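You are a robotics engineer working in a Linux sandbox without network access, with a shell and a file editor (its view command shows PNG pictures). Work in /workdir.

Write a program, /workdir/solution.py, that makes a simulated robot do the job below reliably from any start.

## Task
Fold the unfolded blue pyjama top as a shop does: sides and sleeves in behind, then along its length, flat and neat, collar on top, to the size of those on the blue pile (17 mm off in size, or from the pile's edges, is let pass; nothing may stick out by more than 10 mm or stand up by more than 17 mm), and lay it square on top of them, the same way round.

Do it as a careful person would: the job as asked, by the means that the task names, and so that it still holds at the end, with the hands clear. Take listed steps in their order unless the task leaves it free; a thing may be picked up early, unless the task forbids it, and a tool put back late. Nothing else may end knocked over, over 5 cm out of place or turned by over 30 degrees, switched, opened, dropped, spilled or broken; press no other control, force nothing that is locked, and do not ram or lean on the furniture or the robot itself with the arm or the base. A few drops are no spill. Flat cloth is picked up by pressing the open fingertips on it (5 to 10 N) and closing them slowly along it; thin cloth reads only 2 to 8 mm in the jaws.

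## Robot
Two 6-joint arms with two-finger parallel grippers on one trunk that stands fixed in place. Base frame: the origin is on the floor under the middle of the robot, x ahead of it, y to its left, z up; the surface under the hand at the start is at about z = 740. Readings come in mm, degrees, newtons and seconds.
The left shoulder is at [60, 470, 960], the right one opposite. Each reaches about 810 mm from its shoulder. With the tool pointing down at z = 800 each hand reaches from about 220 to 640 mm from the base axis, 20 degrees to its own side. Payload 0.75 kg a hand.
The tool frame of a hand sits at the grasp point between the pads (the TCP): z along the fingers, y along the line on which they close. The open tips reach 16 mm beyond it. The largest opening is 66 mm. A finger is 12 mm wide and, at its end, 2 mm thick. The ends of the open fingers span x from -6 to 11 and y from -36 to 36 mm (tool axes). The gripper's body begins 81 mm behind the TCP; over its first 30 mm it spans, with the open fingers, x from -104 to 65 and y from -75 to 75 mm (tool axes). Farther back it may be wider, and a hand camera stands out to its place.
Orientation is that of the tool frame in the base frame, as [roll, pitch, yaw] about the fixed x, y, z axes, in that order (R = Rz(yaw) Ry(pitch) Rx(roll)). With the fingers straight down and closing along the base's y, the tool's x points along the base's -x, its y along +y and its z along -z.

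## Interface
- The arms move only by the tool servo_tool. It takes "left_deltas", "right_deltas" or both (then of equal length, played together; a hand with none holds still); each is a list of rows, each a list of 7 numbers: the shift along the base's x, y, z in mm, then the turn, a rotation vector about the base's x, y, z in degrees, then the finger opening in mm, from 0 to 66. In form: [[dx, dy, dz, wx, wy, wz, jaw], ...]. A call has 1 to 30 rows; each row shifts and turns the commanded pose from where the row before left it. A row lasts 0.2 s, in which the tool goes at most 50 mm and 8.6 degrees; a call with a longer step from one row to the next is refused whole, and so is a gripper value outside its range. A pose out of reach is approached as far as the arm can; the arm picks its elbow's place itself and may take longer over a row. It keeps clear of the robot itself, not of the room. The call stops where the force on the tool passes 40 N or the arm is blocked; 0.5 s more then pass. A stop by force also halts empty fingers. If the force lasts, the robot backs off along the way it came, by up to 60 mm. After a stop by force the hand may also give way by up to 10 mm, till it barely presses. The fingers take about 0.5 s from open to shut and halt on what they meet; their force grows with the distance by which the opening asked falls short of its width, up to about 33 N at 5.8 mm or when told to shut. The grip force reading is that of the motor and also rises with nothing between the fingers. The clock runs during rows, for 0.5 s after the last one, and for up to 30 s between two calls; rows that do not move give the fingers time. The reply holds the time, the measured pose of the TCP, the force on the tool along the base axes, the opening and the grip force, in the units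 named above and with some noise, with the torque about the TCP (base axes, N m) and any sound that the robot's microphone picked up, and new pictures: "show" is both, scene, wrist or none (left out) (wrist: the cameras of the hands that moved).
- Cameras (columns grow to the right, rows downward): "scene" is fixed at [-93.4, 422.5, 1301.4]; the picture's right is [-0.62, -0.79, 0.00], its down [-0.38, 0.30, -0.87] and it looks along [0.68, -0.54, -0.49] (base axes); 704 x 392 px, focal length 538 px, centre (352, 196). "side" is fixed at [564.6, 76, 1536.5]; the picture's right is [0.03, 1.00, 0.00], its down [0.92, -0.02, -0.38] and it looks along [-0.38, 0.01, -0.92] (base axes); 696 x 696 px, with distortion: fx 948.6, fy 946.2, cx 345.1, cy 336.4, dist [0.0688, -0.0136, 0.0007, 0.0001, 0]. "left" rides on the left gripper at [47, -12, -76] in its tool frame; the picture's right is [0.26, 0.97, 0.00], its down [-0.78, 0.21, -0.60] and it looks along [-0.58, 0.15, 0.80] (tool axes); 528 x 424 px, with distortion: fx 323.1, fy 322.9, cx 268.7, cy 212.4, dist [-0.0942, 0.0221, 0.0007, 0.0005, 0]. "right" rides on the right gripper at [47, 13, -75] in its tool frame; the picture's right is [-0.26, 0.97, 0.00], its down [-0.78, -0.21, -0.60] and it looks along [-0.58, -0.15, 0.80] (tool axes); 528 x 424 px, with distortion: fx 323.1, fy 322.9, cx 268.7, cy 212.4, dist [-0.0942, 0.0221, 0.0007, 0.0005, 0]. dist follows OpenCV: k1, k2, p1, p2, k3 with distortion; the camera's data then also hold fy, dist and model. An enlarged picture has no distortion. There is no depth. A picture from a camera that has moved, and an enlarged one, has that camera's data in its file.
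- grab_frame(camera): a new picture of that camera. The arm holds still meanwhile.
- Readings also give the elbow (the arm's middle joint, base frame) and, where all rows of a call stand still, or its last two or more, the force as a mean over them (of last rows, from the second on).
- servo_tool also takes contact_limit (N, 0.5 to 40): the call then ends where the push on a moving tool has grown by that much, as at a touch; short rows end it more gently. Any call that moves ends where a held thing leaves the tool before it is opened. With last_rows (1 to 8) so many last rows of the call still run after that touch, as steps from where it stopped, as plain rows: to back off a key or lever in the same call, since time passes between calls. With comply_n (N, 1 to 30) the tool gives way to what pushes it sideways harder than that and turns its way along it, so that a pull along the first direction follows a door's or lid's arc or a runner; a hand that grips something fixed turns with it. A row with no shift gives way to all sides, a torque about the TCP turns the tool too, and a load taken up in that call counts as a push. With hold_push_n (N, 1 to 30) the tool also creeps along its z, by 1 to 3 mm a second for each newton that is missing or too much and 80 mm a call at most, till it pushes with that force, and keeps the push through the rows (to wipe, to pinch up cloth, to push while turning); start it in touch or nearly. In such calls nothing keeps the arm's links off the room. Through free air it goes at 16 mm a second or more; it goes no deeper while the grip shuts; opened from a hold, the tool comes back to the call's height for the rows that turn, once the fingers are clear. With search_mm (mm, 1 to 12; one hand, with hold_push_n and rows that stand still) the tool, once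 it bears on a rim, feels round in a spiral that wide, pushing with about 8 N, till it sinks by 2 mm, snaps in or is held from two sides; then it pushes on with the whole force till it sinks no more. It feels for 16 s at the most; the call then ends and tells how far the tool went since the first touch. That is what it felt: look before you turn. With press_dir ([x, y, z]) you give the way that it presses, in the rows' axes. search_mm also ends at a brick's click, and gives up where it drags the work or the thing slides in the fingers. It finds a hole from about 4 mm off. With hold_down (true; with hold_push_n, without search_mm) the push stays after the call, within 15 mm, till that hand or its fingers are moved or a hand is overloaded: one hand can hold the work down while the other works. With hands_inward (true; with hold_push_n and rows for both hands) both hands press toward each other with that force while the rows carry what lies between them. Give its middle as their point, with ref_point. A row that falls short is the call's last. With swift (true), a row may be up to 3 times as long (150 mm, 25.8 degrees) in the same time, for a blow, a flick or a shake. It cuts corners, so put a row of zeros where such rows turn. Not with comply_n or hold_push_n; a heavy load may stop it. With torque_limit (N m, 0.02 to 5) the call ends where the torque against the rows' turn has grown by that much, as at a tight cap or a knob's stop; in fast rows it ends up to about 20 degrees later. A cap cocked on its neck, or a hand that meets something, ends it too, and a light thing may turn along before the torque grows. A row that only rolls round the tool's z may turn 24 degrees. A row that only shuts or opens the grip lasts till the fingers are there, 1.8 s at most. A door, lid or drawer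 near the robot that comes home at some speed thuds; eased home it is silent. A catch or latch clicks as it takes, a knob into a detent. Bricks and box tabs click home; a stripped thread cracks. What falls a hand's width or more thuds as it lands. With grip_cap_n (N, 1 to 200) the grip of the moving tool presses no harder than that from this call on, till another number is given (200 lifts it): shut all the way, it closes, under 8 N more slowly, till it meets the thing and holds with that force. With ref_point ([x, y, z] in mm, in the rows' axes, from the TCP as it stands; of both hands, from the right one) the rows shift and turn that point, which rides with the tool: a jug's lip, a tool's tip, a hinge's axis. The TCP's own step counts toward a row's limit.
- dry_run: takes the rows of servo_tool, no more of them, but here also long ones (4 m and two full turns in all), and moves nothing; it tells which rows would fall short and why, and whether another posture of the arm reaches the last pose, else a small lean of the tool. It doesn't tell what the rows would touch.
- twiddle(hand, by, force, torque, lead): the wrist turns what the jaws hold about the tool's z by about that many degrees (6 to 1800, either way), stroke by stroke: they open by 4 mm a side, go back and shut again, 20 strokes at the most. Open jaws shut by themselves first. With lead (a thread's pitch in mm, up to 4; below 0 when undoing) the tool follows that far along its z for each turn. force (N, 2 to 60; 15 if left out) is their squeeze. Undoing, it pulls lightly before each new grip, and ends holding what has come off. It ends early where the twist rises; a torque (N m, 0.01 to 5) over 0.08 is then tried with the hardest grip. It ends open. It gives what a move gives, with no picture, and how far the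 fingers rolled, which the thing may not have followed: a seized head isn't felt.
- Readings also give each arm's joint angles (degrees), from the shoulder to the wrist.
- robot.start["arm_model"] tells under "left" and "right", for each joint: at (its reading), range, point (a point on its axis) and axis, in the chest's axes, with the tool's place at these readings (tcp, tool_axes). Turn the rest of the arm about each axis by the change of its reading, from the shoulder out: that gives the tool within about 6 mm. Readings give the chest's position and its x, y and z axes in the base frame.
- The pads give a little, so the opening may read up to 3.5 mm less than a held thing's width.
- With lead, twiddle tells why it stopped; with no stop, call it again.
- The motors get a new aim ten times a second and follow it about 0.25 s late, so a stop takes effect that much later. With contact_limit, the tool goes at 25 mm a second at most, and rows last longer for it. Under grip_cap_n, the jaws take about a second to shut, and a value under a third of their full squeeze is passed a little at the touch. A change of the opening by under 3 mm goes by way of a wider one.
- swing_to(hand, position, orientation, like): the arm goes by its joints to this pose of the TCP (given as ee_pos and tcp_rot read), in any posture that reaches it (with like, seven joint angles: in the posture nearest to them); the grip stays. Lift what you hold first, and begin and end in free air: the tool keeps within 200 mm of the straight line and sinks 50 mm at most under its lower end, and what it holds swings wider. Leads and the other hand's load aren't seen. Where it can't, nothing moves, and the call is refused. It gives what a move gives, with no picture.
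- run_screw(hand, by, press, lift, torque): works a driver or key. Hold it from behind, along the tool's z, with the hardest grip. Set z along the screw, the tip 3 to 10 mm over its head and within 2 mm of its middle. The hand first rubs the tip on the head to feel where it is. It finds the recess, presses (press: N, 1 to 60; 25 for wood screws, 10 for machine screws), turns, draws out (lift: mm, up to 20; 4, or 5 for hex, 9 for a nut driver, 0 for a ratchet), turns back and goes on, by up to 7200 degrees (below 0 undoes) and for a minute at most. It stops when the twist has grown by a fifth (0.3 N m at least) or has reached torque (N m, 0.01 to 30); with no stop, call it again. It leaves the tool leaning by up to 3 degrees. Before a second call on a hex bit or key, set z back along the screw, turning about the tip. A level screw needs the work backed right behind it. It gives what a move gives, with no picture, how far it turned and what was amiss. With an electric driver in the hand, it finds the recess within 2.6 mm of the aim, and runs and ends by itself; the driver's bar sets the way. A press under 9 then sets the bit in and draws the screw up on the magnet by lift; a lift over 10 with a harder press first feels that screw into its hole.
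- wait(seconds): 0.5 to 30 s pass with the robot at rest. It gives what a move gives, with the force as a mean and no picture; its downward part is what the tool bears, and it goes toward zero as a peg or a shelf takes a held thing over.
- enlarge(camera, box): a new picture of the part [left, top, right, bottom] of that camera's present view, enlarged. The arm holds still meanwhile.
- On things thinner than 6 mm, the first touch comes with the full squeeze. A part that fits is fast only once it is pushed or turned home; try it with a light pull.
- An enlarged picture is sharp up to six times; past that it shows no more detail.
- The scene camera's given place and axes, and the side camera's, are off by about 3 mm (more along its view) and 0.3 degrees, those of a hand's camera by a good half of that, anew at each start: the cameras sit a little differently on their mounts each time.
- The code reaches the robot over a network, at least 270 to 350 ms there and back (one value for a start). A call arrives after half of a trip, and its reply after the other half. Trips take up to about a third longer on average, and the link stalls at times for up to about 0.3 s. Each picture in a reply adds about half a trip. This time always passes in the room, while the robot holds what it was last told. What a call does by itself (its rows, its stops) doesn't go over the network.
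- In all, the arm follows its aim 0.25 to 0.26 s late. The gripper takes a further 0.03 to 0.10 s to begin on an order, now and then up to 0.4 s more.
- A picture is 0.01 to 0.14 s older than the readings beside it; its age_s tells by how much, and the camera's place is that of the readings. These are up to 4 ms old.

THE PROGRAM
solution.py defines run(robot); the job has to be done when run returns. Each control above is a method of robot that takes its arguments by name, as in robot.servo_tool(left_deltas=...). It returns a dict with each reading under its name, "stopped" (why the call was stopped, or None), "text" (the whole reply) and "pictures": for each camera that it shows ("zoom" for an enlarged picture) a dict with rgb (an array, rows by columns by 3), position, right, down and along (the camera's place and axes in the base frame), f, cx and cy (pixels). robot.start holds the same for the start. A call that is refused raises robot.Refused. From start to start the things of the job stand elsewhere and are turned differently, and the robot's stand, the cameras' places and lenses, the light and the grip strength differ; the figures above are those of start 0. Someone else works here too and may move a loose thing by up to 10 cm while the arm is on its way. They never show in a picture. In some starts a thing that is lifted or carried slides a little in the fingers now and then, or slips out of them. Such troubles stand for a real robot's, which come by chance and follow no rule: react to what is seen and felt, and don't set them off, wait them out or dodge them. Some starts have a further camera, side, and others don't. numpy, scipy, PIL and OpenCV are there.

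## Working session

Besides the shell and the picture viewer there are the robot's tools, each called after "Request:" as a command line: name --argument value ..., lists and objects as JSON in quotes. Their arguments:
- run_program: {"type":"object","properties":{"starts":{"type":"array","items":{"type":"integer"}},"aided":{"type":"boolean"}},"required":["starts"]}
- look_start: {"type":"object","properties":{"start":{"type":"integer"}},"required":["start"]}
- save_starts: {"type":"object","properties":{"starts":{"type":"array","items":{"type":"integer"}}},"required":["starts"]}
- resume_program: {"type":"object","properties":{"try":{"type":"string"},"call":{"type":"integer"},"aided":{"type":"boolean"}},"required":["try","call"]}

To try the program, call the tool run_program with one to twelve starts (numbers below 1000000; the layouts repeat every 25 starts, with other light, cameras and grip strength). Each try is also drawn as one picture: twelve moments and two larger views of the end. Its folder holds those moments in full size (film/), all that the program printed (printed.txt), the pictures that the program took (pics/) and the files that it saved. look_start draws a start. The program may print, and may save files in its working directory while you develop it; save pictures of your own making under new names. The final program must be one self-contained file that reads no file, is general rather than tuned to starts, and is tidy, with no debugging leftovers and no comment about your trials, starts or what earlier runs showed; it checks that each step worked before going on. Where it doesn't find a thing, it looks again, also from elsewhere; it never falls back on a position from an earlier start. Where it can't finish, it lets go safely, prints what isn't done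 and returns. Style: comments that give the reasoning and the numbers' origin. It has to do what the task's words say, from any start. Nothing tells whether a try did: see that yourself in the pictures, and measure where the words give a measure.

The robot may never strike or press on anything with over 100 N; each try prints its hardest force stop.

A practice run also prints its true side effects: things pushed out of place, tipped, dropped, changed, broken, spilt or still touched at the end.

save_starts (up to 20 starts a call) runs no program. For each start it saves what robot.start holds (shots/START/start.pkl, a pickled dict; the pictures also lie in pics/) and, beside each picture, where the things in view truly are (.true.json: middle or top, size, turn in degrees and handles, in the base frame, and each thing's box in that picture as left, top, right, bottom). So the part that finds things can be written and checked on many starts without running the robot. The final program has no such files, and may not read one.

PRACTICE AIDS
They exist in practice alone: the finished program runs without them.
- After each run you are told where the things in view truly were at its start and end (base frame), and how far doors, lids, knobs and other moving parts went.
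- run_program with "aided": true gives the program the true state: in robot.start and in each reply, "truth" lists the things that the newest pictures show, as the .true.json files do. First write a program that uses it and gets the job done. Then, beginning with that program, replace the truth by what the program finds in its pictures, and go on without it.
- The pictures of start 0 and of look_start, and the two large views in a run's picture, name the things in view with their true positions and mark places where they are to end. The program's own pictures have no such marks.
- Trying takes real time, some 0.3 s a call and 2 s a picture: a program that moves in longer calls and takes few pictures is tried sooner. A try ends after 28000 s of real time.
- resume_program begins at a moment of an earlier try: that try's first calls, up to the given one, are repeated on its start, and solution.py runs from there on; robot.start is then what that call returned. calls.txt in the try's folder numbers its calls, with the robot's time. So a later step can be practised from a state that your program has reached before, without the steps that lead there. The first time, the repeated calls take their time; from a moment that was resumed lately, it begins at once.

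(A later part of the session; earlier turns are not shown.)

```bash
cd /workdir && for s in 561 573 551; do echo == $s; grep -v "^ *File\|^    \|Traceback" runs/021_start$s/log.txt | grep -v "calibrate\|survey survey0" | cut -c1-175 | head -32; done
```

```text
== 561
   truth [[678, 116, 742], [698, -216, 742], [358, -324, 743], [327, 180, 743]] neck [254.0, -77.0, 742.0] top 748.0 open 1.0
top [696.8 -48.8   3.9  -0.1  -0.1] 1.0 0.014134275618374558 741.3550678014986 [-0.8  0.4 -0.5  2.3 -1.1 -3. ] [-0.1  0.5 -0.6  0.  -1.4  2.9]
#4 11.0s rt13 look_down_on pile0 | l [ 341.3  378.8 1120.5] e=[ 1.3 -1.2  0.5] F=[-0.4 -1.5 -3. ] gap=66.0
pile [365.7 374.7  -6.3   0. ] [0.9612903225806452, 0.8516129032258064]
#5 14.8s rt18 slide reach | l [516.2  55.8 816.6] e=[1.7 1.7 5.3] F=[-5.9  6.   0.2] gap=0.0 | r [ 532.4 -177.3  814.8] e=[ 2.4 -1.9  3.4] F=[-4.2 -2.5  0.5] gap=0.0
  misplaced 0.00404040404040404
#6 16.9s rt19 slide reach | l [515.2  53.4 753.1] e=[ 0.8 -0.8  1.7] F=[ 1.8 -1.9  1. ] gap=0.0 | r [ 530.5 -178.4  748.2] e=[ 0.5 -3.1 -3.1] F=[ 0.8 -0.1  1.3] gap=0.0
#7 20.0s rt46 slide slide | l [503.7  63.  741. ] e=[-10.8   8.8 -10.4] F=[ 5.3 -4.8  8.5] gap=0.0 | r [ 505.6 -171.5  740.1] e=[-24.4   3.9 -11.2] F=[7.3 2.1 8.1] gap=0.0
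   truth [[670, 113, 742], [671, -219, 742], [358, -314, 742], [319, 187, 741]] neck [249.0, -71.0, 742.0] top 754.0 open 1.0
#8 21.6s rt63 slide slide | l [501.3  65.1 799.4] e=[-2.4  2.2 -1.6] F=[-1.4  0.8 -2.5] gap=0.0 | r [ 505.1 -169.8  803.7] e=[-0.5  1.7  3.6] F=[ 3.4  2.6 -1.2] gap=0.0
   truth [[667, 114, 742], [667, -219, 742], [359, -314, 742], [318, 187, 741]] neck [249.0, -71.0, 742.0] top 759.0 open 1.0
top? [691.  -36.1   4.7  -0.1  -0.1] 0.68 0.09
#11 28.1s rt73 slide reach | l [507.7  61.7 817.7] e=[ 0.4 -2.6  6.3] F=[-5.5  6.6 -0.1] gap=0.0 | r [ 526.3 -165.2  814. ] e=[ 0.3 -0.2  2.7] F=[-5. -3.  1.] gap=0.0
  misplaced 0.10309278350515463
#12 30.1s rt75 slide reach | l [507.2  62.6 754.5] e=[-0.  -1.6  3.2] F=[-3.8  2.6  0.7] gap=0.0 | r [ 525.8 -167.6  751.6] e=[-0.2 -2.6  0.2] F=[1.4 0.7 0. ] gap=0.0
#13 32.8s rt88 slide slide | l [507.   62.8 739.9] e=[ -0.2  -1.4 -11.4] F=[ 6.6 -5.5  8.6] gap=0.0 | r [ 506.5 -170.8  739.7] e=[-19.5  -5.9 -11.7] F=[ 6.9  3.7 10.4] gap=0.0
   truth [[669, 101, 742], [645, -231, 742], [360, -313, 742], [318, 187, 741]] neck [249.0, -71.0, 742.0] top 767.0 open 1.0
#14 34.4s rt100 slide slide | l [506.1  63.6 794.4] e=[-0.9  0.8 -5.5] F=[-0.6  1.3 -2.5] gap=0.0 | r [ 504.6 -171.   799.4] e=[-1.9 -0.1 -0.3] F=[ 0.7  0.4 -2.8] gap=0.0
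   truth [[668, 99, 742], [639, -233, 742], [361, -312, 742], [318, 187, 741]] neck [249.0, -71.0, 742.0] top 769.0 open 0.99
top? [691.  -36.1   4.7  -0.1  -0.1] 0.56 0.16
top? [691.1 -35.6   4.8  -0.1  -0.1] 0.56 0.16
top? [690.9 -35.2   4.8  -0.1  -0.1] 0.57 0.16
top? [691.  -35.    4.9  -0.1  -0.1] 0.57 0.16
<run_path>.Trouble: the unfolded top is not to be seen lying flat

== 573
   truth [[656, 135, 742], [694, -196, 742], [359, -321, 743], [302, 181, 743]] neck [243.0, -80.0, 742.0] top 748.0 open 1.0
top [674.9 -24.3   6.7   0.1  -0. ] 1.0 0.03436426116838488 739.111855370039 [ 1.5  0.2 -0.  -6.   0.7 -3.9] [-0.4  0.3 -0.4  2.9  0.2  0.8]
#4 10.6s rt20 look_down_on pile0 | l [ 341.4  379.6 1119.5] e=[ 1.4 -0.4 -0.5] F=[ 0.1  0.6 -3.2] gap=66.0
pile [350.4 354.9   3.3  -0.1] [0.935064935064935, 0.8064516129032258]
#5 14.0s rt26 slide reach | l [487.   69.  812.1] e=[-0.6 -0.4  3. ] F=[-7.3  5.7 -0.2] gap=0.0 | r [ 514.7 -158.4  812.2] e=[0.2 0.6 3.1] F=[-3.9 -3.4  0.4] gap=0.0
  misplaced 0.0
#6 15.9s rt29 slide reach | l [486.8  68.8 749.8] e=[-0.7 -0.6  0.7] F=[ 1.2 -1.9  1.2] gap=0.0 | r [ 513.8 -159.1  749.6] e=[-0.8 -0.1  0.5] F=[0.8 1.3 0.9] gap=0.0
#7 18.6s rt45 slide slide | l [497.2  64.4 743. ] e=[ 9.6 -5.1 -6.1] F=[-8.1  5.2  6.1] gap=0.0 | r [ 505.1 -164.7  740.4] e=[-9.4 -5.7 -8.7] F=[5.4 3.7 9.5] gap=0.0
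   truth [[664, 120, 742], [682, -211, 742], [358, -318, 742], [317, 183, 743]] neck [248.0, -75.0, 742.0] top 748.0 open 1.0
#8 20.0s rt53 slide slide | l [496.4  66.1 798.5] e=[-0.8  1.8 -4.5] F=[ 0.1  0.9 -2.2] gap=0.0 | r [ 503.8 -164.5  800.5] e=[-1.3  0.2  0. ] F=[-0.1  0.6 -1.7] gap=0.0
   truth [[667, 117, 742], [679, -216, 742], [357, -318, 742], [317, 183, 741]] neck [248.0, -75.0, 742.0] top 748.0 open 1.0
top? [680.9 -35.2   4.7   0.1  -0. ] 0.79 0.03
#11 26.2s rt62 slide reach | l [494.5  64.5 815.8] e=[-2.5 -0.6  6.7] F=[-6.9  6.8 -1. ] gap=0.0 | r [ 516.  -165.6  811.6] e=[ 0.2 -1.5  2.5] F=[-3.7 -2.  -0.4] gap=0.0
  misplaced 0.005089058524173028
#12 28.4s rt64 slide reach | l [497.4  64.6 750.1] e=[ 0.4 -0.5  1. ] F=[-4.5  4.5  1.7] gap=0.0 | r [ 515.5 -166.4  749.2] e=[-0.3 -2.2  0.1] F=[-0.2 -0.6  2. ] gap=0.0
#13 31.0s rt92 slide slide | l [502.2  62.5 742.8] e=[ 5.2 -2.5 -6.3] F=[-4.2  1.6  7.5] gap=0.0 | r [ 505.9 -167.5  740. ] e=[-10.   -3.4  -9.1] F=[5.4 2.3 9.6] gap=0.0
   truth [[671, 110, 742], [671, -223, 742], [356, -318, 742], [319, 184, 742]] neck [248.0, -73.0, 742.0] top 751.0 open 1.0
#14 32.5s rt103 slide slide | l [500.5  64.6 792.6] e=[ -1.7   2.  -10.2] F=[-1.4  2.4 -3.1] gap=0.0 | r [ 504.2 -166.8  802.2] e=[-1.7  0.8  2.2] F=[-0.6  0.7 -2.6] gap=0.0
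   truth [[671, 108, 742], [668, -225, 742], [357, -317, 742], [319, 184, 741]] neck [248.0, -73.0, 742.0] top 756.0 open 1.0
top? [681.2 -37.9   4.2   0.1  -0.1] 0.69 0.07
#17 38.8s rt113 slide reach | l [495.7  63.8 812.9] e=[-2.6 -0.3  3.7] F=[-6.7  5.9 -0.9] gap=0.0 | r [ 513.7 -167.2  811.3] e=[-1.3 -1.8  2.2] F=[-4.3 -3.3  0.1] gap=0.0
  misplaced 0.026041666666666668
#18 40.7s rt116 slide reach | l [497.5  64.1 750.4] e=[-0.9  0.1  1.3] F=[ 1.7 -1.3  0.7] gap=0.0 | r [ 515.3 -166.6  749.2] e=[ 0.2 -1.2  0.1] F=[1.8 0.5 0.6] gap=0.0
#19 43.3s rt133 slide slide | l [498.4  63.7 743.5] e=[ 0.1 -0.3 -5.7] F=[ 3.1 -6.4 10.7] gap=0.0 | r [ 505.7 -166.9  740. ] e=[-9.3 -1.6 -9.1] F=[5.9 3.2 9.3] gap=0.0
   truth [[672, 103, 742], [660, -230, 742], [357, -317, 742], [320, 184, 742]] neck [248.0, -73.0, 742.0] top 758.0 open 1.0
#20 44.7s rt143 slide slide | l [497.7  65.8 798.5] e=[-0.7  2.  -4.9] F=[-1.9  2.1 -0.9] gap=0.0 | r [ 505.  -165.3  800.9] e=[-0.7  1.6  1. ] F=[-0.7  0.  -3.2] gap=0.0
   truth [[671, 104, 742], [658, -229, 742], [357, -317, 742], [319, 185, 741]] neck [248.0, -73.0, 742.0] top 762.0 open 1.0
top? [681.5 -36.    4.4   0.1  -0.1] 0.67 0.11
#23 51.0s rt152 slide reach | l [496.2  64.8 814.9] e=[-2.1 -0.5  5.8] F=[-6.4  5.4  0.3] gap=0.0 | r [ 515.5 -166.3  811.9] e=[-0.2 -2.3  2.8] F=[-3.9 -2.9  0.5] gap=0.0
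  misplaced 0.07552083333333333
#24 52.9s rt154 slide reach | l [497.7  65.2 752.3] e=[-0.5 -0.1  3.2] F=[-2.6  1.5  0.8] gap=0.0 | r [ 514.7 -165.   748.2] e=[-1.  -1.  -0.9] F=[0.3 0.3 1.6] gap=0.0
#25 55.5s rt168 slide slide | l [499.4  64.2 743.4] e=[ 1.2 -1.1 -5.8] F=[-4.5  2.1  7.1] gap=0.0 | r [ 505.3 -166.4  740. ] e=[-10.4  -2.4  -9.1] F=[5.3 1.7 9.1] gap=0.0
== 551
   truth [[628, 142, 742], [697, -184, 742], [376, -339, 743], [273, 154, 742]] neck [238.0, -110.0, 742.0] top 750.0 open 1.0
top [662.4 -14.7  12.5  -0.2  -0.2] 1.0 0.012589928057553957 740.3714454311732 [ 0.5  0.1 -0.5 -2.3  2.1  0.5] [ 0.7  0.3 -0.7 -0.3 -0.1  2.8]
#4 10.5s rt21 look_down_on pile0 | l [ 340.7  378.6 1117.4] e=[ 0.7 -1.4 -2.6] F=[-1.5 -0.8 -2.7] gap=66.0
pile [324.9 401.   22.8  -0.8] [0.9473684210526315, 0.8376623376623377]
#5 13.9s rt26 slide reach | l [468.8  60.2 814.6] e=[2.3 0.6 4.3] F=[-5.2  5.5  0.6] gap=0.0 | r [ 519.2 -165.5  813.2] e=[ 2.7 -0.6  2.8] F=[-4.4 -2.5  0.4] gap=0.0
  misplaced 0.02481389578163772
#6 15.8s rt29 slide reach | l [465.2  59.6 752.2] e=[-1.4  0.   1.8] F=[ 1.9 -1.4  0.2] gap=0.0 | r [ 515.5 -167.   748.6] e=[-1.  -2.1 -1.8] F=[2.  0.8 0.9] gap=0.0
#7 18.3s rt45 slide slide | l [485.   62.5 744.9] e=[18.4  2.9 -5.5] F=[-6.6  5.2  6. ] gap=0.0 | r [ 495.2 -169.   742. ] e=[-21.3  -4.1  -8.3] F=[ 5.6  3.1 10.5] gap=0.0
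   truth [[651, 120, 742], [673, -211, 742], [364, -328, 742], [301, 171, 742]] neck [244.0, -88.0, 742.0] top 756.0 open 1.0
#8 19.7s rt54 slide slide | l [482.4  63.6 802.1] e=[-2.6  1.1 -2.7] F=[-1.2  1.9 -1.6] gap=0.0 | r [ 494.4 -169.5  803.7] e=[-0.8 -0.5  1.7] F=[ 0.1 -0.8 -2.1] gap=0.0
   truth [[655, 117, 742], [668, -215, 742], [364, -327, 742], [301, 173, 741]] neck [244.0, -88.0, 742.0] top 762.0 open 1.0
top? [675.  -27.1   7.9  -0.2  -0.2] 0.75 0.08
#11 25.5s rt65 slide reach | l [484.8  62.8 814.7] e=[-1.2 -0.1  4.4] F=[-5.8  5.4 -0.2] gap=0.0 | r [ 515.8 -163.6  814.4] e=[-1.6  1.3  4. ] F=[-5.3 -2.2 -1.1] gap=0.0
  misplaced 0.09350649350649351
#12 27.4s rt68 slide reach | l [485.3  61.8 750.5] e=[-0.7 -1.1  0.1] F=[ 0.6 -1.9  1.2] gap=0.0 | r [ 517.7 -166.9  750.5] e=[ 0.4 -2.   0.1] F=[0.6 0.7 0.8] gap=0.0
#13 30.0s rt97 slide slide | l [496.2  62.4 745.3] e=[10.2 -0.5 -5. ] F=[-5.1  2.5  5.8] gap=0.0 | r [ 506.8 -170.8  742.2] e=[-10.6  -5.8  -8.1] F=[6.3 3.1 9.5] gap=0.0
   truth [[666, 103, 742], [654, -228, 742], [361, -323, 742], [313, 177, 742]] neck [249.0, -81.0, 742.0] top 767.0 open 1.0
#14 31.4s rt109 slide slide | l [496.3  63.2 805.2] e=[ 0.1  0.8 -0.2] F=[ 5.  -4.  -1.3] gap=0.0 | r [ 506.1 -171.3  803.9] e=[-0.7 -0.5  1.7] F=[-0.1 -0.2 -2.3] gap=0.0
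   truth [[667, 103, 742], [650, -230, 742], [363, -322, 742], [313, 178, 741]] neck [249.0, -80.0, 742.0] top 767.0 open 1.0
top? [681.6 -31.2   6.3  -0.2  -0.2] 0.66 0.13
#17 37.4s rt118 slide reach | l [495.2  63.8 813.3] e=[ 0.1 -0.2  2.9] F=[-6.2  5.4 -0.3] gap=0.0 | r [ 519.4 -161.6  812.9] e=[-0.9  3.   2.5] F=[-3.7 -3.2 -0.2] gap=0.0
  misplaced 0.09230769230769231
#18 39.2s rt121 slide reach | l [492.5  65.3 751.9] e=[-2.6  1.4  1.6] F=[ 1.7 -1.6  1.4] gap=0.0 | r [ 519.2 -167.1  750. ] e=[-1.1 -2.4 -0.4] F=[0.2 1.  1.6] gap=0.0
#19 41.8s rt137 slide slide | l [494.6  65.2 744.9] e=[-0.5  1.3 -5.5] F=[-6.8  5.   7.1] gap=0.0 | r [ 506.6 -171.3  742.2] e=[-13.7  -6.7  -8.1] F=[6.9 1.9 9. ] gap=0.0
   truth [[668, 92, 742], [634, -239, 742], [363, -322, 742], [313, 179, 742]] neck [249.0, -80.0, 742.0] top 773.0 open 0.99
#20 43.2s rt146 slide slide | l [492.6  67.6 799.7] e=[-2.1  2.3 -5.1] F=[-0.9  0.2 -2.4] gap=0.0 | r [ 506.9 -172.2  804.4] e=[ 0.4 -0.9  2.1] F=[-0.8 -0.9 -1.9] gap=0.0
   truth [[666, 94, 742], [631, -238, 742], [363, -322, 742], [313, 179, 741]] neck [249.0, -80.0, 742.0] top 774.0 open 0.99
top? [681.7 -31.1   6.3  -0.2  -0.2] 0.62 0.15
top? [681.7 -31.1   6.3  -0.2  -0.2] 0.62 0.15
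top? [681.3 -31.    6.3  -0.2  -0.2] 0.63 0.16
top? [681.3 -30.9   6.3  -0.2  -0.2] 0.63 0.16
<run_path>.Trouble: the unfolded top is not to be seen lying flat
```

```bash
cd /workdir && for s in 550 563; do echo == $s; grep -v "^ *File\|^    \|Traceback" runs/021_start$s/log.txt | grep -v "calibrate\|survey survey0\|hover\|reach\|letgo" | cut -c1-175 | head -48; done
```

```text
== 550
   truth [[648, 240, 742], [684, -91, 742], [349, -214, 743], [295, 288, 743]] neck [234.0, 27.0, 742.0] top 748.0 open 1.0
top [667.8  79.4   6.6   0.2   0. ] 1.0 0.018656716417910446 740.4080262012352 [ 0.6  0.7 -0.9 -3.5  1.6 -1.2] [ 1.5  0.1 -0.1 -2.2 -1.7  2.4]
#4 10.4s rt19 look_down_on pile0 | l [ 341.9  379.4 1117.7] e=[ 1.9 -0.6 -2.3] F=[ 0.2 -0.1 -2.5] gap=66.0
pile [359.8 479.7   4.4  -0.2] [0.8116883116883117, 0.6948051948051948]
  misplaced 0.04155844155844156
#7 19.2s rt50 slide slide | l [495.1  97.  741.2] e=[ 14.4 -76.4  -9.3] F=[-5.4  6.   5.1] gap=0.0 | r [ 495.2 -132.6  743.1] e=[-12.  -77.6  -7.3] F=[5.5 5.4 6.5] gap=0.0
   truth [[667, 143, 742], [665, -189, 742], [316, -267, 741], [336, 236, 743]] neck [238.0, -12.0, 742.0] top 747.0 open 1.0
#8 20.7s rt59 slide slide | l [493.8  97.6 799.3] e=[-1.3  0.6 -1.9] F=[-1.9  0.7 -1.7] gap=0.0 | r [ 492.6 -133.8  803.4] e=[-2.6 -1.1  0.3] F=[-0.1 -0.4 -2.8] gap=0.0
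   truth [[668, 143, 742], [663, -190, 742], [315, -267, 741], [336, 236, 742]] neck [238.0, -12.0, 742.0] top 748.0 open 1.0
top? [674.4 -23.6  -1.8   0.2   0. ] 0.93 0.01
  hem end [-6.5  5.1  1.4  0.  -0. ]
  misplaced 0.020833333333333332
#13 31.9s rt100 slide slide | l [624.9 113.3 743.9] e=[36.1 -6.8 -6.5] F=[-7.5  4.3  7.1] gap=0.0 | r [ 625.4 -161.3  745.2] e=[38.6 -5.4 -5.2] F=[-9.1 -3.1  6.7] gap=0.0
   truth [[701, 134, 742], [699, -193, 742], [352, -276, 742], [358, 228, 743]] neck [267.0, -23.0, 742.0] top 747.0 open 1.0
#14 33.4s rt110 slide slide | l [622.6 113.9 794.6] e=[-2.3  0.6 -9.3] F=[-2.4  0.9 -2.5] gap=0.0 | r [ 623.8 -161.6  797.5] e=[-1.6 -0.3 -7.8] F=[-1.  -0.4 -2.2] gap=0.0
   truth [[700, 138, 742], [698, -195, 742], [352, -276, 742], [359, 228, 742]] neck [267.0, -23.0, 742.0] top 747.0 open 1.0
top? [704.1 -24.2  -0.4   0.2   0. ] 1.0 0.01
squared [704.1 -24.2  -0.4   0.2   0. ] [706.  -25.    0.    0.2   0. ]
#19 43.0s rt124 close_on down | l [367.3 236.3 746.6] e=[-1.6  1.7  0.2] F=[ 0.9 -1.1  1.8] gap=39.8 | r [ 366.2 -277.6  746.3] e=[-0.9  0.3 -0.1] F=[ 0.2 -0.2  1.3] gap=39.4
#20 45.9s rt147 close_on press | l [367.6 236.1 740.6] e=[-1.3  1.5 -5.8] F=[-1.6  2.   9.7] gap=39.8 | r [ 367.2 -277.8  741.9] e=[ 0.1  0.1 -4.5] F=[-0.4  0.2  8.6] gap=39.6
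   truth [[700, 138, 742], [698, -195, 742], [353, -276, 741], [359, 227, 741]] neck [267.0, -23.0, 742.0] top 747.0 open 1.0
#21 47.5s rt162 close_on close | l [367.9 218.2 741.3] e=[  0.3 -17.9   0.7] F=[-3.7  4.1  8.1] gap=1.6 | r [ 367.1 -262.3  742. ] e=[-0.1 15.5  0.1] F=[-2.7 -3.9  9.2] gap=2.
   truth [[698, 138, 742], [695, -194, 742], [353, -265, 741], [360, 220, 740]] neck [272.0, -24.0, 742.0] top 752.0 open 1.0
   truth [[698, 138, 742], [695, -194, 742], [353, -264, 741], [357, 213, 741]] neck [270.0, -25.0, 742.0] top 754.0 open 1.0
   truth [[698, 138, 742], [695, -194, 742], [354, -264, 741], [357, 213, 741]] neck [270.0, -25.0, 742.0] top 754.0 open 1.0
#25 53.5s rt206 close_on down | l [364.3 237.5 745.3] e=[-4.6  2.9 -1.1] F=[-0.7 -2.1  1.5] gap=40.0
   truth [[698, 138, 742], [695, -194, 742], [354, -263, 741], [357, 213, 741]] neck [270.0, -25.0, 742.0] top 754.0 open 1.0
#26 56.3s rt226 close_on press | l [365.7 237.3 741.2] e=[-3.2  2.6 -5.2] F=[-2.7  1.8  7. ] gap=40.0
   truth [[698, 138, 742], [695, -194, 742], [354, -263, 741], [358, 212, 741]] neck [270.0, -25.0, 742.0] top 754.0 open 1.0
#27 57.9s rt239 close_on close | l [367.2 220.9 741. ] e=[  1.5 -16.4  -0.3] F=[-2.5  3.3  5.1] gap=0.0
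   truth [[698, 138, 742], [695, -194, 742], [354, -263, 741], [361, 217, 741]] neck [270.0, -25.0, 742.0] top 756.0 open 1.0
   truth [[698, 138, 742], [695, -194, 742], [354, -263, 741], [360, 214, 741]] neck [270.0, -25.0, 742.0] top 758.0 open 1.0
#31 63.9s rt281 close_on down | l [365.5 237.2 747. ] e=[-3.4  2.6  0.6] F=[ 1.  -0.9  0.7] gap=39.8
#32 66.7s rt303 close_on press | l [365.6 237.1 740.9] e=[-3.3  2.5 -5.5] F=[-2.9  3.3  6. ] gap=39.6
   truth [[698, 138, 742], [695, -194, 742], [354, -262, 741], [362, 212, 740]] neck [270.0, -25.0, 742.0] top 758.0 open 1.0
#33 68.4s rt319 close_on close | l [366.9 219.3 740.9] e=[  1.3 -17.8   0. ] F=[-2.7  4.3  6.5] gap=0.0
   truth [[698, 138, 742], [695, -194, 742], [354, -262, 741], [364, 215, 740]] neck [270.0, -25.0, 742.0] top 757.0 open 1.0
   truth [[698, 138, 742], [695, -194, 742], [354, -262, 741], [364, 212, 741]] neck [270.0, -25.0, 742.0] top 760.0 open 1.0
<run_path>.Trouble: a sleeve could not be picked up

== 563
   truth [[629, 168, 742], [690, -159, 742], [365, -307, 743], [273, 189, 743]] neck [233.0, -76.0, 742.0] top 748.0 open 1.0
top [657.2   4.7  10.6   0.    0.2] 1.0 0.015444015444015444 739.403775938905 [ 0.7  0.1  0.3 -2.   0.3 -0.3] [ 0.4  0.3  0.1 -0.9  0.7 -0.3]
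#4 10.8s rt19 look_down_on pile0 | l [ 339.1  382.4 1120.6] e=[-0.9  2.4  0.6] F=[ 0.  -0.6 -1.8] gap=66.1
pile [339.6 404.3  -5.5  -0.8] [0.9539473684210527, 0.8311688311688312]
  misplaced 0.08294930875576037
#7 19.0s rt44 slide slide | l [482.3  88.1 742.4] e=[18.3  2.6 -7. ] F=[-6.7  3.7  6. ] gap=0.0 | r [ 489.3 -143.4  738.6] e=[-17.2  -2.8 -10.8] F=[ 6.9  4.1 10.6] gap=0.0
   truth [[650, 147, 742], [670, -184, 742], [358, -297, 742], [299, 202, 743]] neck [240.0, -57.0, 742.0] top 756.0 open 1.0
#8 20.5s rt53 slide slide | l [483.9  88.1 801.4] e=[ 1.5 -0.  -1. ] F=[ 5.9 -5.4 -1.2] gap=0.0 | r [ 486.  -144.7  795.6] e=[-3.2 -1.3 -3. ] F=[-0.6 -0.2 -1.4] gap=0.0
   truth [[652, 144, 742], [666, -187, 742], [357, -297, 742], [299, 203, 742]] neck [240.0, -57.0, 742.0] top 762.0 open 1.0
top? [669.7  -7.4   6.6   0.    0.2] 0.71 0.07
  misplaced 0.11380145278450363
   truth [[652, 144, 742], [666, -187, 742], [358, -297, 742], [299, 203, 742]] neck [240.0, -57.0, 742.0] top 762.0 open 1.0
#13 31.0s rt97 slide slide | l [489.   85.7 742.2] e=[ 6.4 -1.1 -7.2] F=[-6.8  3.3  6.3] gap=0.0 | r [ 504.9 -143.2  738.8] e=[ -4.1  -1.5 -10.6] F=[ 7.3  3.1 11.9] gap=0.0
   truth [[658, 137, 742], [659, -195, 742], [355, -295, 742], [311, 205, 742]] neck [244.0, -52.0, 742.0] top 764.0 open 1.0
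#14 32.5s rt109 slide slide | l [488.3  88.1 802.1] e=[-0.8  2.4 -0.1] F=[-0.2  0.7 -2.5] gap=0.0 | r [ 502.3 -145.1  789.7] e=[-2.7 -2.  -9.1] F=[-0.4 -0.1 -1.9] gap=0.0
   truth [[662, 131, 742], [653, -201, 742], [355, -295, 742], [311, 206, 742]] neck [244.0, -52.0, 742.0] top 765.0 open 1.0
top? [675.2 -14.5   4.9   0.    0.2] 0.66 0.11
  misplaced 0.11961722488038277
#19 43.0s rt137 slide slide | l [497.7  88.7 741.6] e=[ 6.7  3.6 -7.8] F=[-6.3  3.3  6. ] gap=0.0 | r [ 510.2 -144.1  738.6] e=[ -0.5  -0.1 -10.8] F=[ 7.1  3.4 11.8] gap=0.0
   truth [[666, 128, 742], [650, -204, 742], [353, -292, 742], [321, 210, 742]] neck [248.0, -46.0, 742.0] top 766.0 open 1.0
#20 44.5s rt148 slide slide | l [501.9  88.2 802.2] e=[ 4.2 -0.5  0.6] F=[-0.2 -0.2 -1.3] gap=0.0 | r [ 510.3 -146.4  788.6] e=[  0.1  -2.3 -10. ] F=[-0.7 -0.2 -2.6] gap=0.0
   truth [[670, 122, 742], [645, -210, 742], [353, -292, 742], [321, 210, 742]] neck [248.0, -46.0, 742.0] top 766.0 open 1.0
top? [679.6 -19.3   3.6   0.    0.2] 0.65 0.13
  hem end [-21.7 -21.9  -6.1   0.   -0. ]
  misplaced 0.13229571984435798
#25 56.1s rt177 slide slide | l [622.  105.7 744.8] e=[37.9  5.5 -4.6] F=[-6.3  2.6  5.2] gap=0.0 | r [ 624.1 -165.   740.1] e=[52.3 10.6 -9.3] F=[-7.6 -2.5  7.1] gap=0.0
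   truth [[708, 130, 742], [695, -197, 742], [350, -276, 743], [365, 227, 742]] neck [270.0, -21.0, 742.0] top 747.0 open 1.0
#26 57.8s rt186 slide slide | l [620.9 109.  794.4] e=[ -1.    3.3 -10.4] F=[-0.9  0.4 -1.7] gap=0.0 | r [ 621.6 -166.7  786.6] e=[ -2.5  -1.8 -13.5] F=[-0.9  0.2 -2.2] gap=0.
   truth [[707, 134, 742], [695, -199, 742], [351, -276, 742], [365, 227, 742]] neck [270.0, -21.0, 742.0] top 747.0 open 1.0
top? [701.9 -33.7  -1.6   0.    0.2] 0.94 0.01
squared [701.9 -33.7  -1.6   0.    0.2] [706.  -27.6   0.    0.    0.2]
#31 67.5s rt198 close_on down | l [370.9 230.2 747.1] e=[-1.2  0.6  1.7] F=[-0.2  0.5  0.8] gap=39.9 | r [ 357.4 -285.   747.8] e=[-0.7 -4.7  2.4] F=[0.2 1.  1.9] gap=39.9
#32 70.4s rt216 close_on press | l [373.4 228.2 742. ] e=[ 1.2 -1.3 -3.4] F=[-2.   3.5  7.3] gap=39.9 | r [ 355.8 -283.9  739.9] e=[-2.3 -3.6 -5.5] F=[-1.1 -1.4  7.6] gap=39.9
   truth [[707, 134, 742], [695, -199, 742], [352, -274, 740], [367, 225, 741]] neck [270.0, -22.0, 742.0] top 747.0 open 1.0
#33 72.0s rt229 close_on close | l [374.4 210.4 742.1] e=[  1.  -17.8   0.1] F=[-2.5  4.3  8.4] gap=2.4 | r [ 355.8 -266.9  739.9] e=[ 0.1 17.   0. ] F=[-3.1 -3.3  7.2] gap=1.
   truth [[706, 133, 742], [696, -199, 742], [353, -271, 740], [369, 213, 740]] neck [275.0, -22.0, 742.0] top 752.0 open 1.0
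   truth [[706, 133, 742], [696, -199, 742], [350, -267, 742], [369, 212, 740]] neck [274.0, -22.0, 742.0] top 751.0 open 1.0
   truth [[706, 133, 742], [696, -199, 742], [350, -267, 742], [370, 211, 740]] neck [274.0, -22.0, 742.0] top 751.0 open 1.0
#37 78.0s rt267 close_on down | r [ 353.7 -283.8  745.4] e=[-4.4 -3.5  0. ] F=[0.6 0.8 0.8] gap=40.2
#38 80.8s rt288 close_on press | r [ 353.5 -283.9  739.6] e=[-4.6 -3.6 -5.8] F=[-3.4 -1.6  6.6] gap=40.2
   truth [[706, 133, 742], [696, -199, 742], [353, -266, 740], [370, 211, 740]] neck [274.0, -22.0, 742.0] top 752.0 open 1.0
#39 82.5s rt301 close_on close | r [ 354.1 -265.5  739.9] e=[ 0.6 18.4  0.3] F=[-3.6 -3.1  4.6] gap=0.7
   truth [[706, 133, 742], [696, -199, 742], [355, -260, 740], [370, 211, 740]] neck [274.0, -22.0, 742.0] top 752.0 open 1.0
   truth [[706, 133, 742], [696, -199, 742], [353, -260, 742], [370, 210, 740]] neck [274.0, -22.0, 742.0] top 757.0 open 1.0
#43 88.6s rt341 close_on down | r [ 353.8 -283.   744.8] e=[-4.3 -2.7 -0.6] F=[0.5 0.4 0.9] gap=39.5
   truth [[706, 133, 742], [696, -199, 742], [355, -261, 741], [370, 210, 740]] neck [274.0, -22.0, 742.0] top 756.0 open 1.0
#44 91.5s rt360 close_on press | r [ 354.1 -283.3  739.6] e=[-4.  -3.  -5.8] F=[-2.3 -0.9  6.9] gap=39.5
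   truth [[706, 133, 742], [696, -199, 742], [356, -260, 740], [370, 210, 740]] neck [274.0, -22.0, 742.0] top 756.0 open 1.0
```

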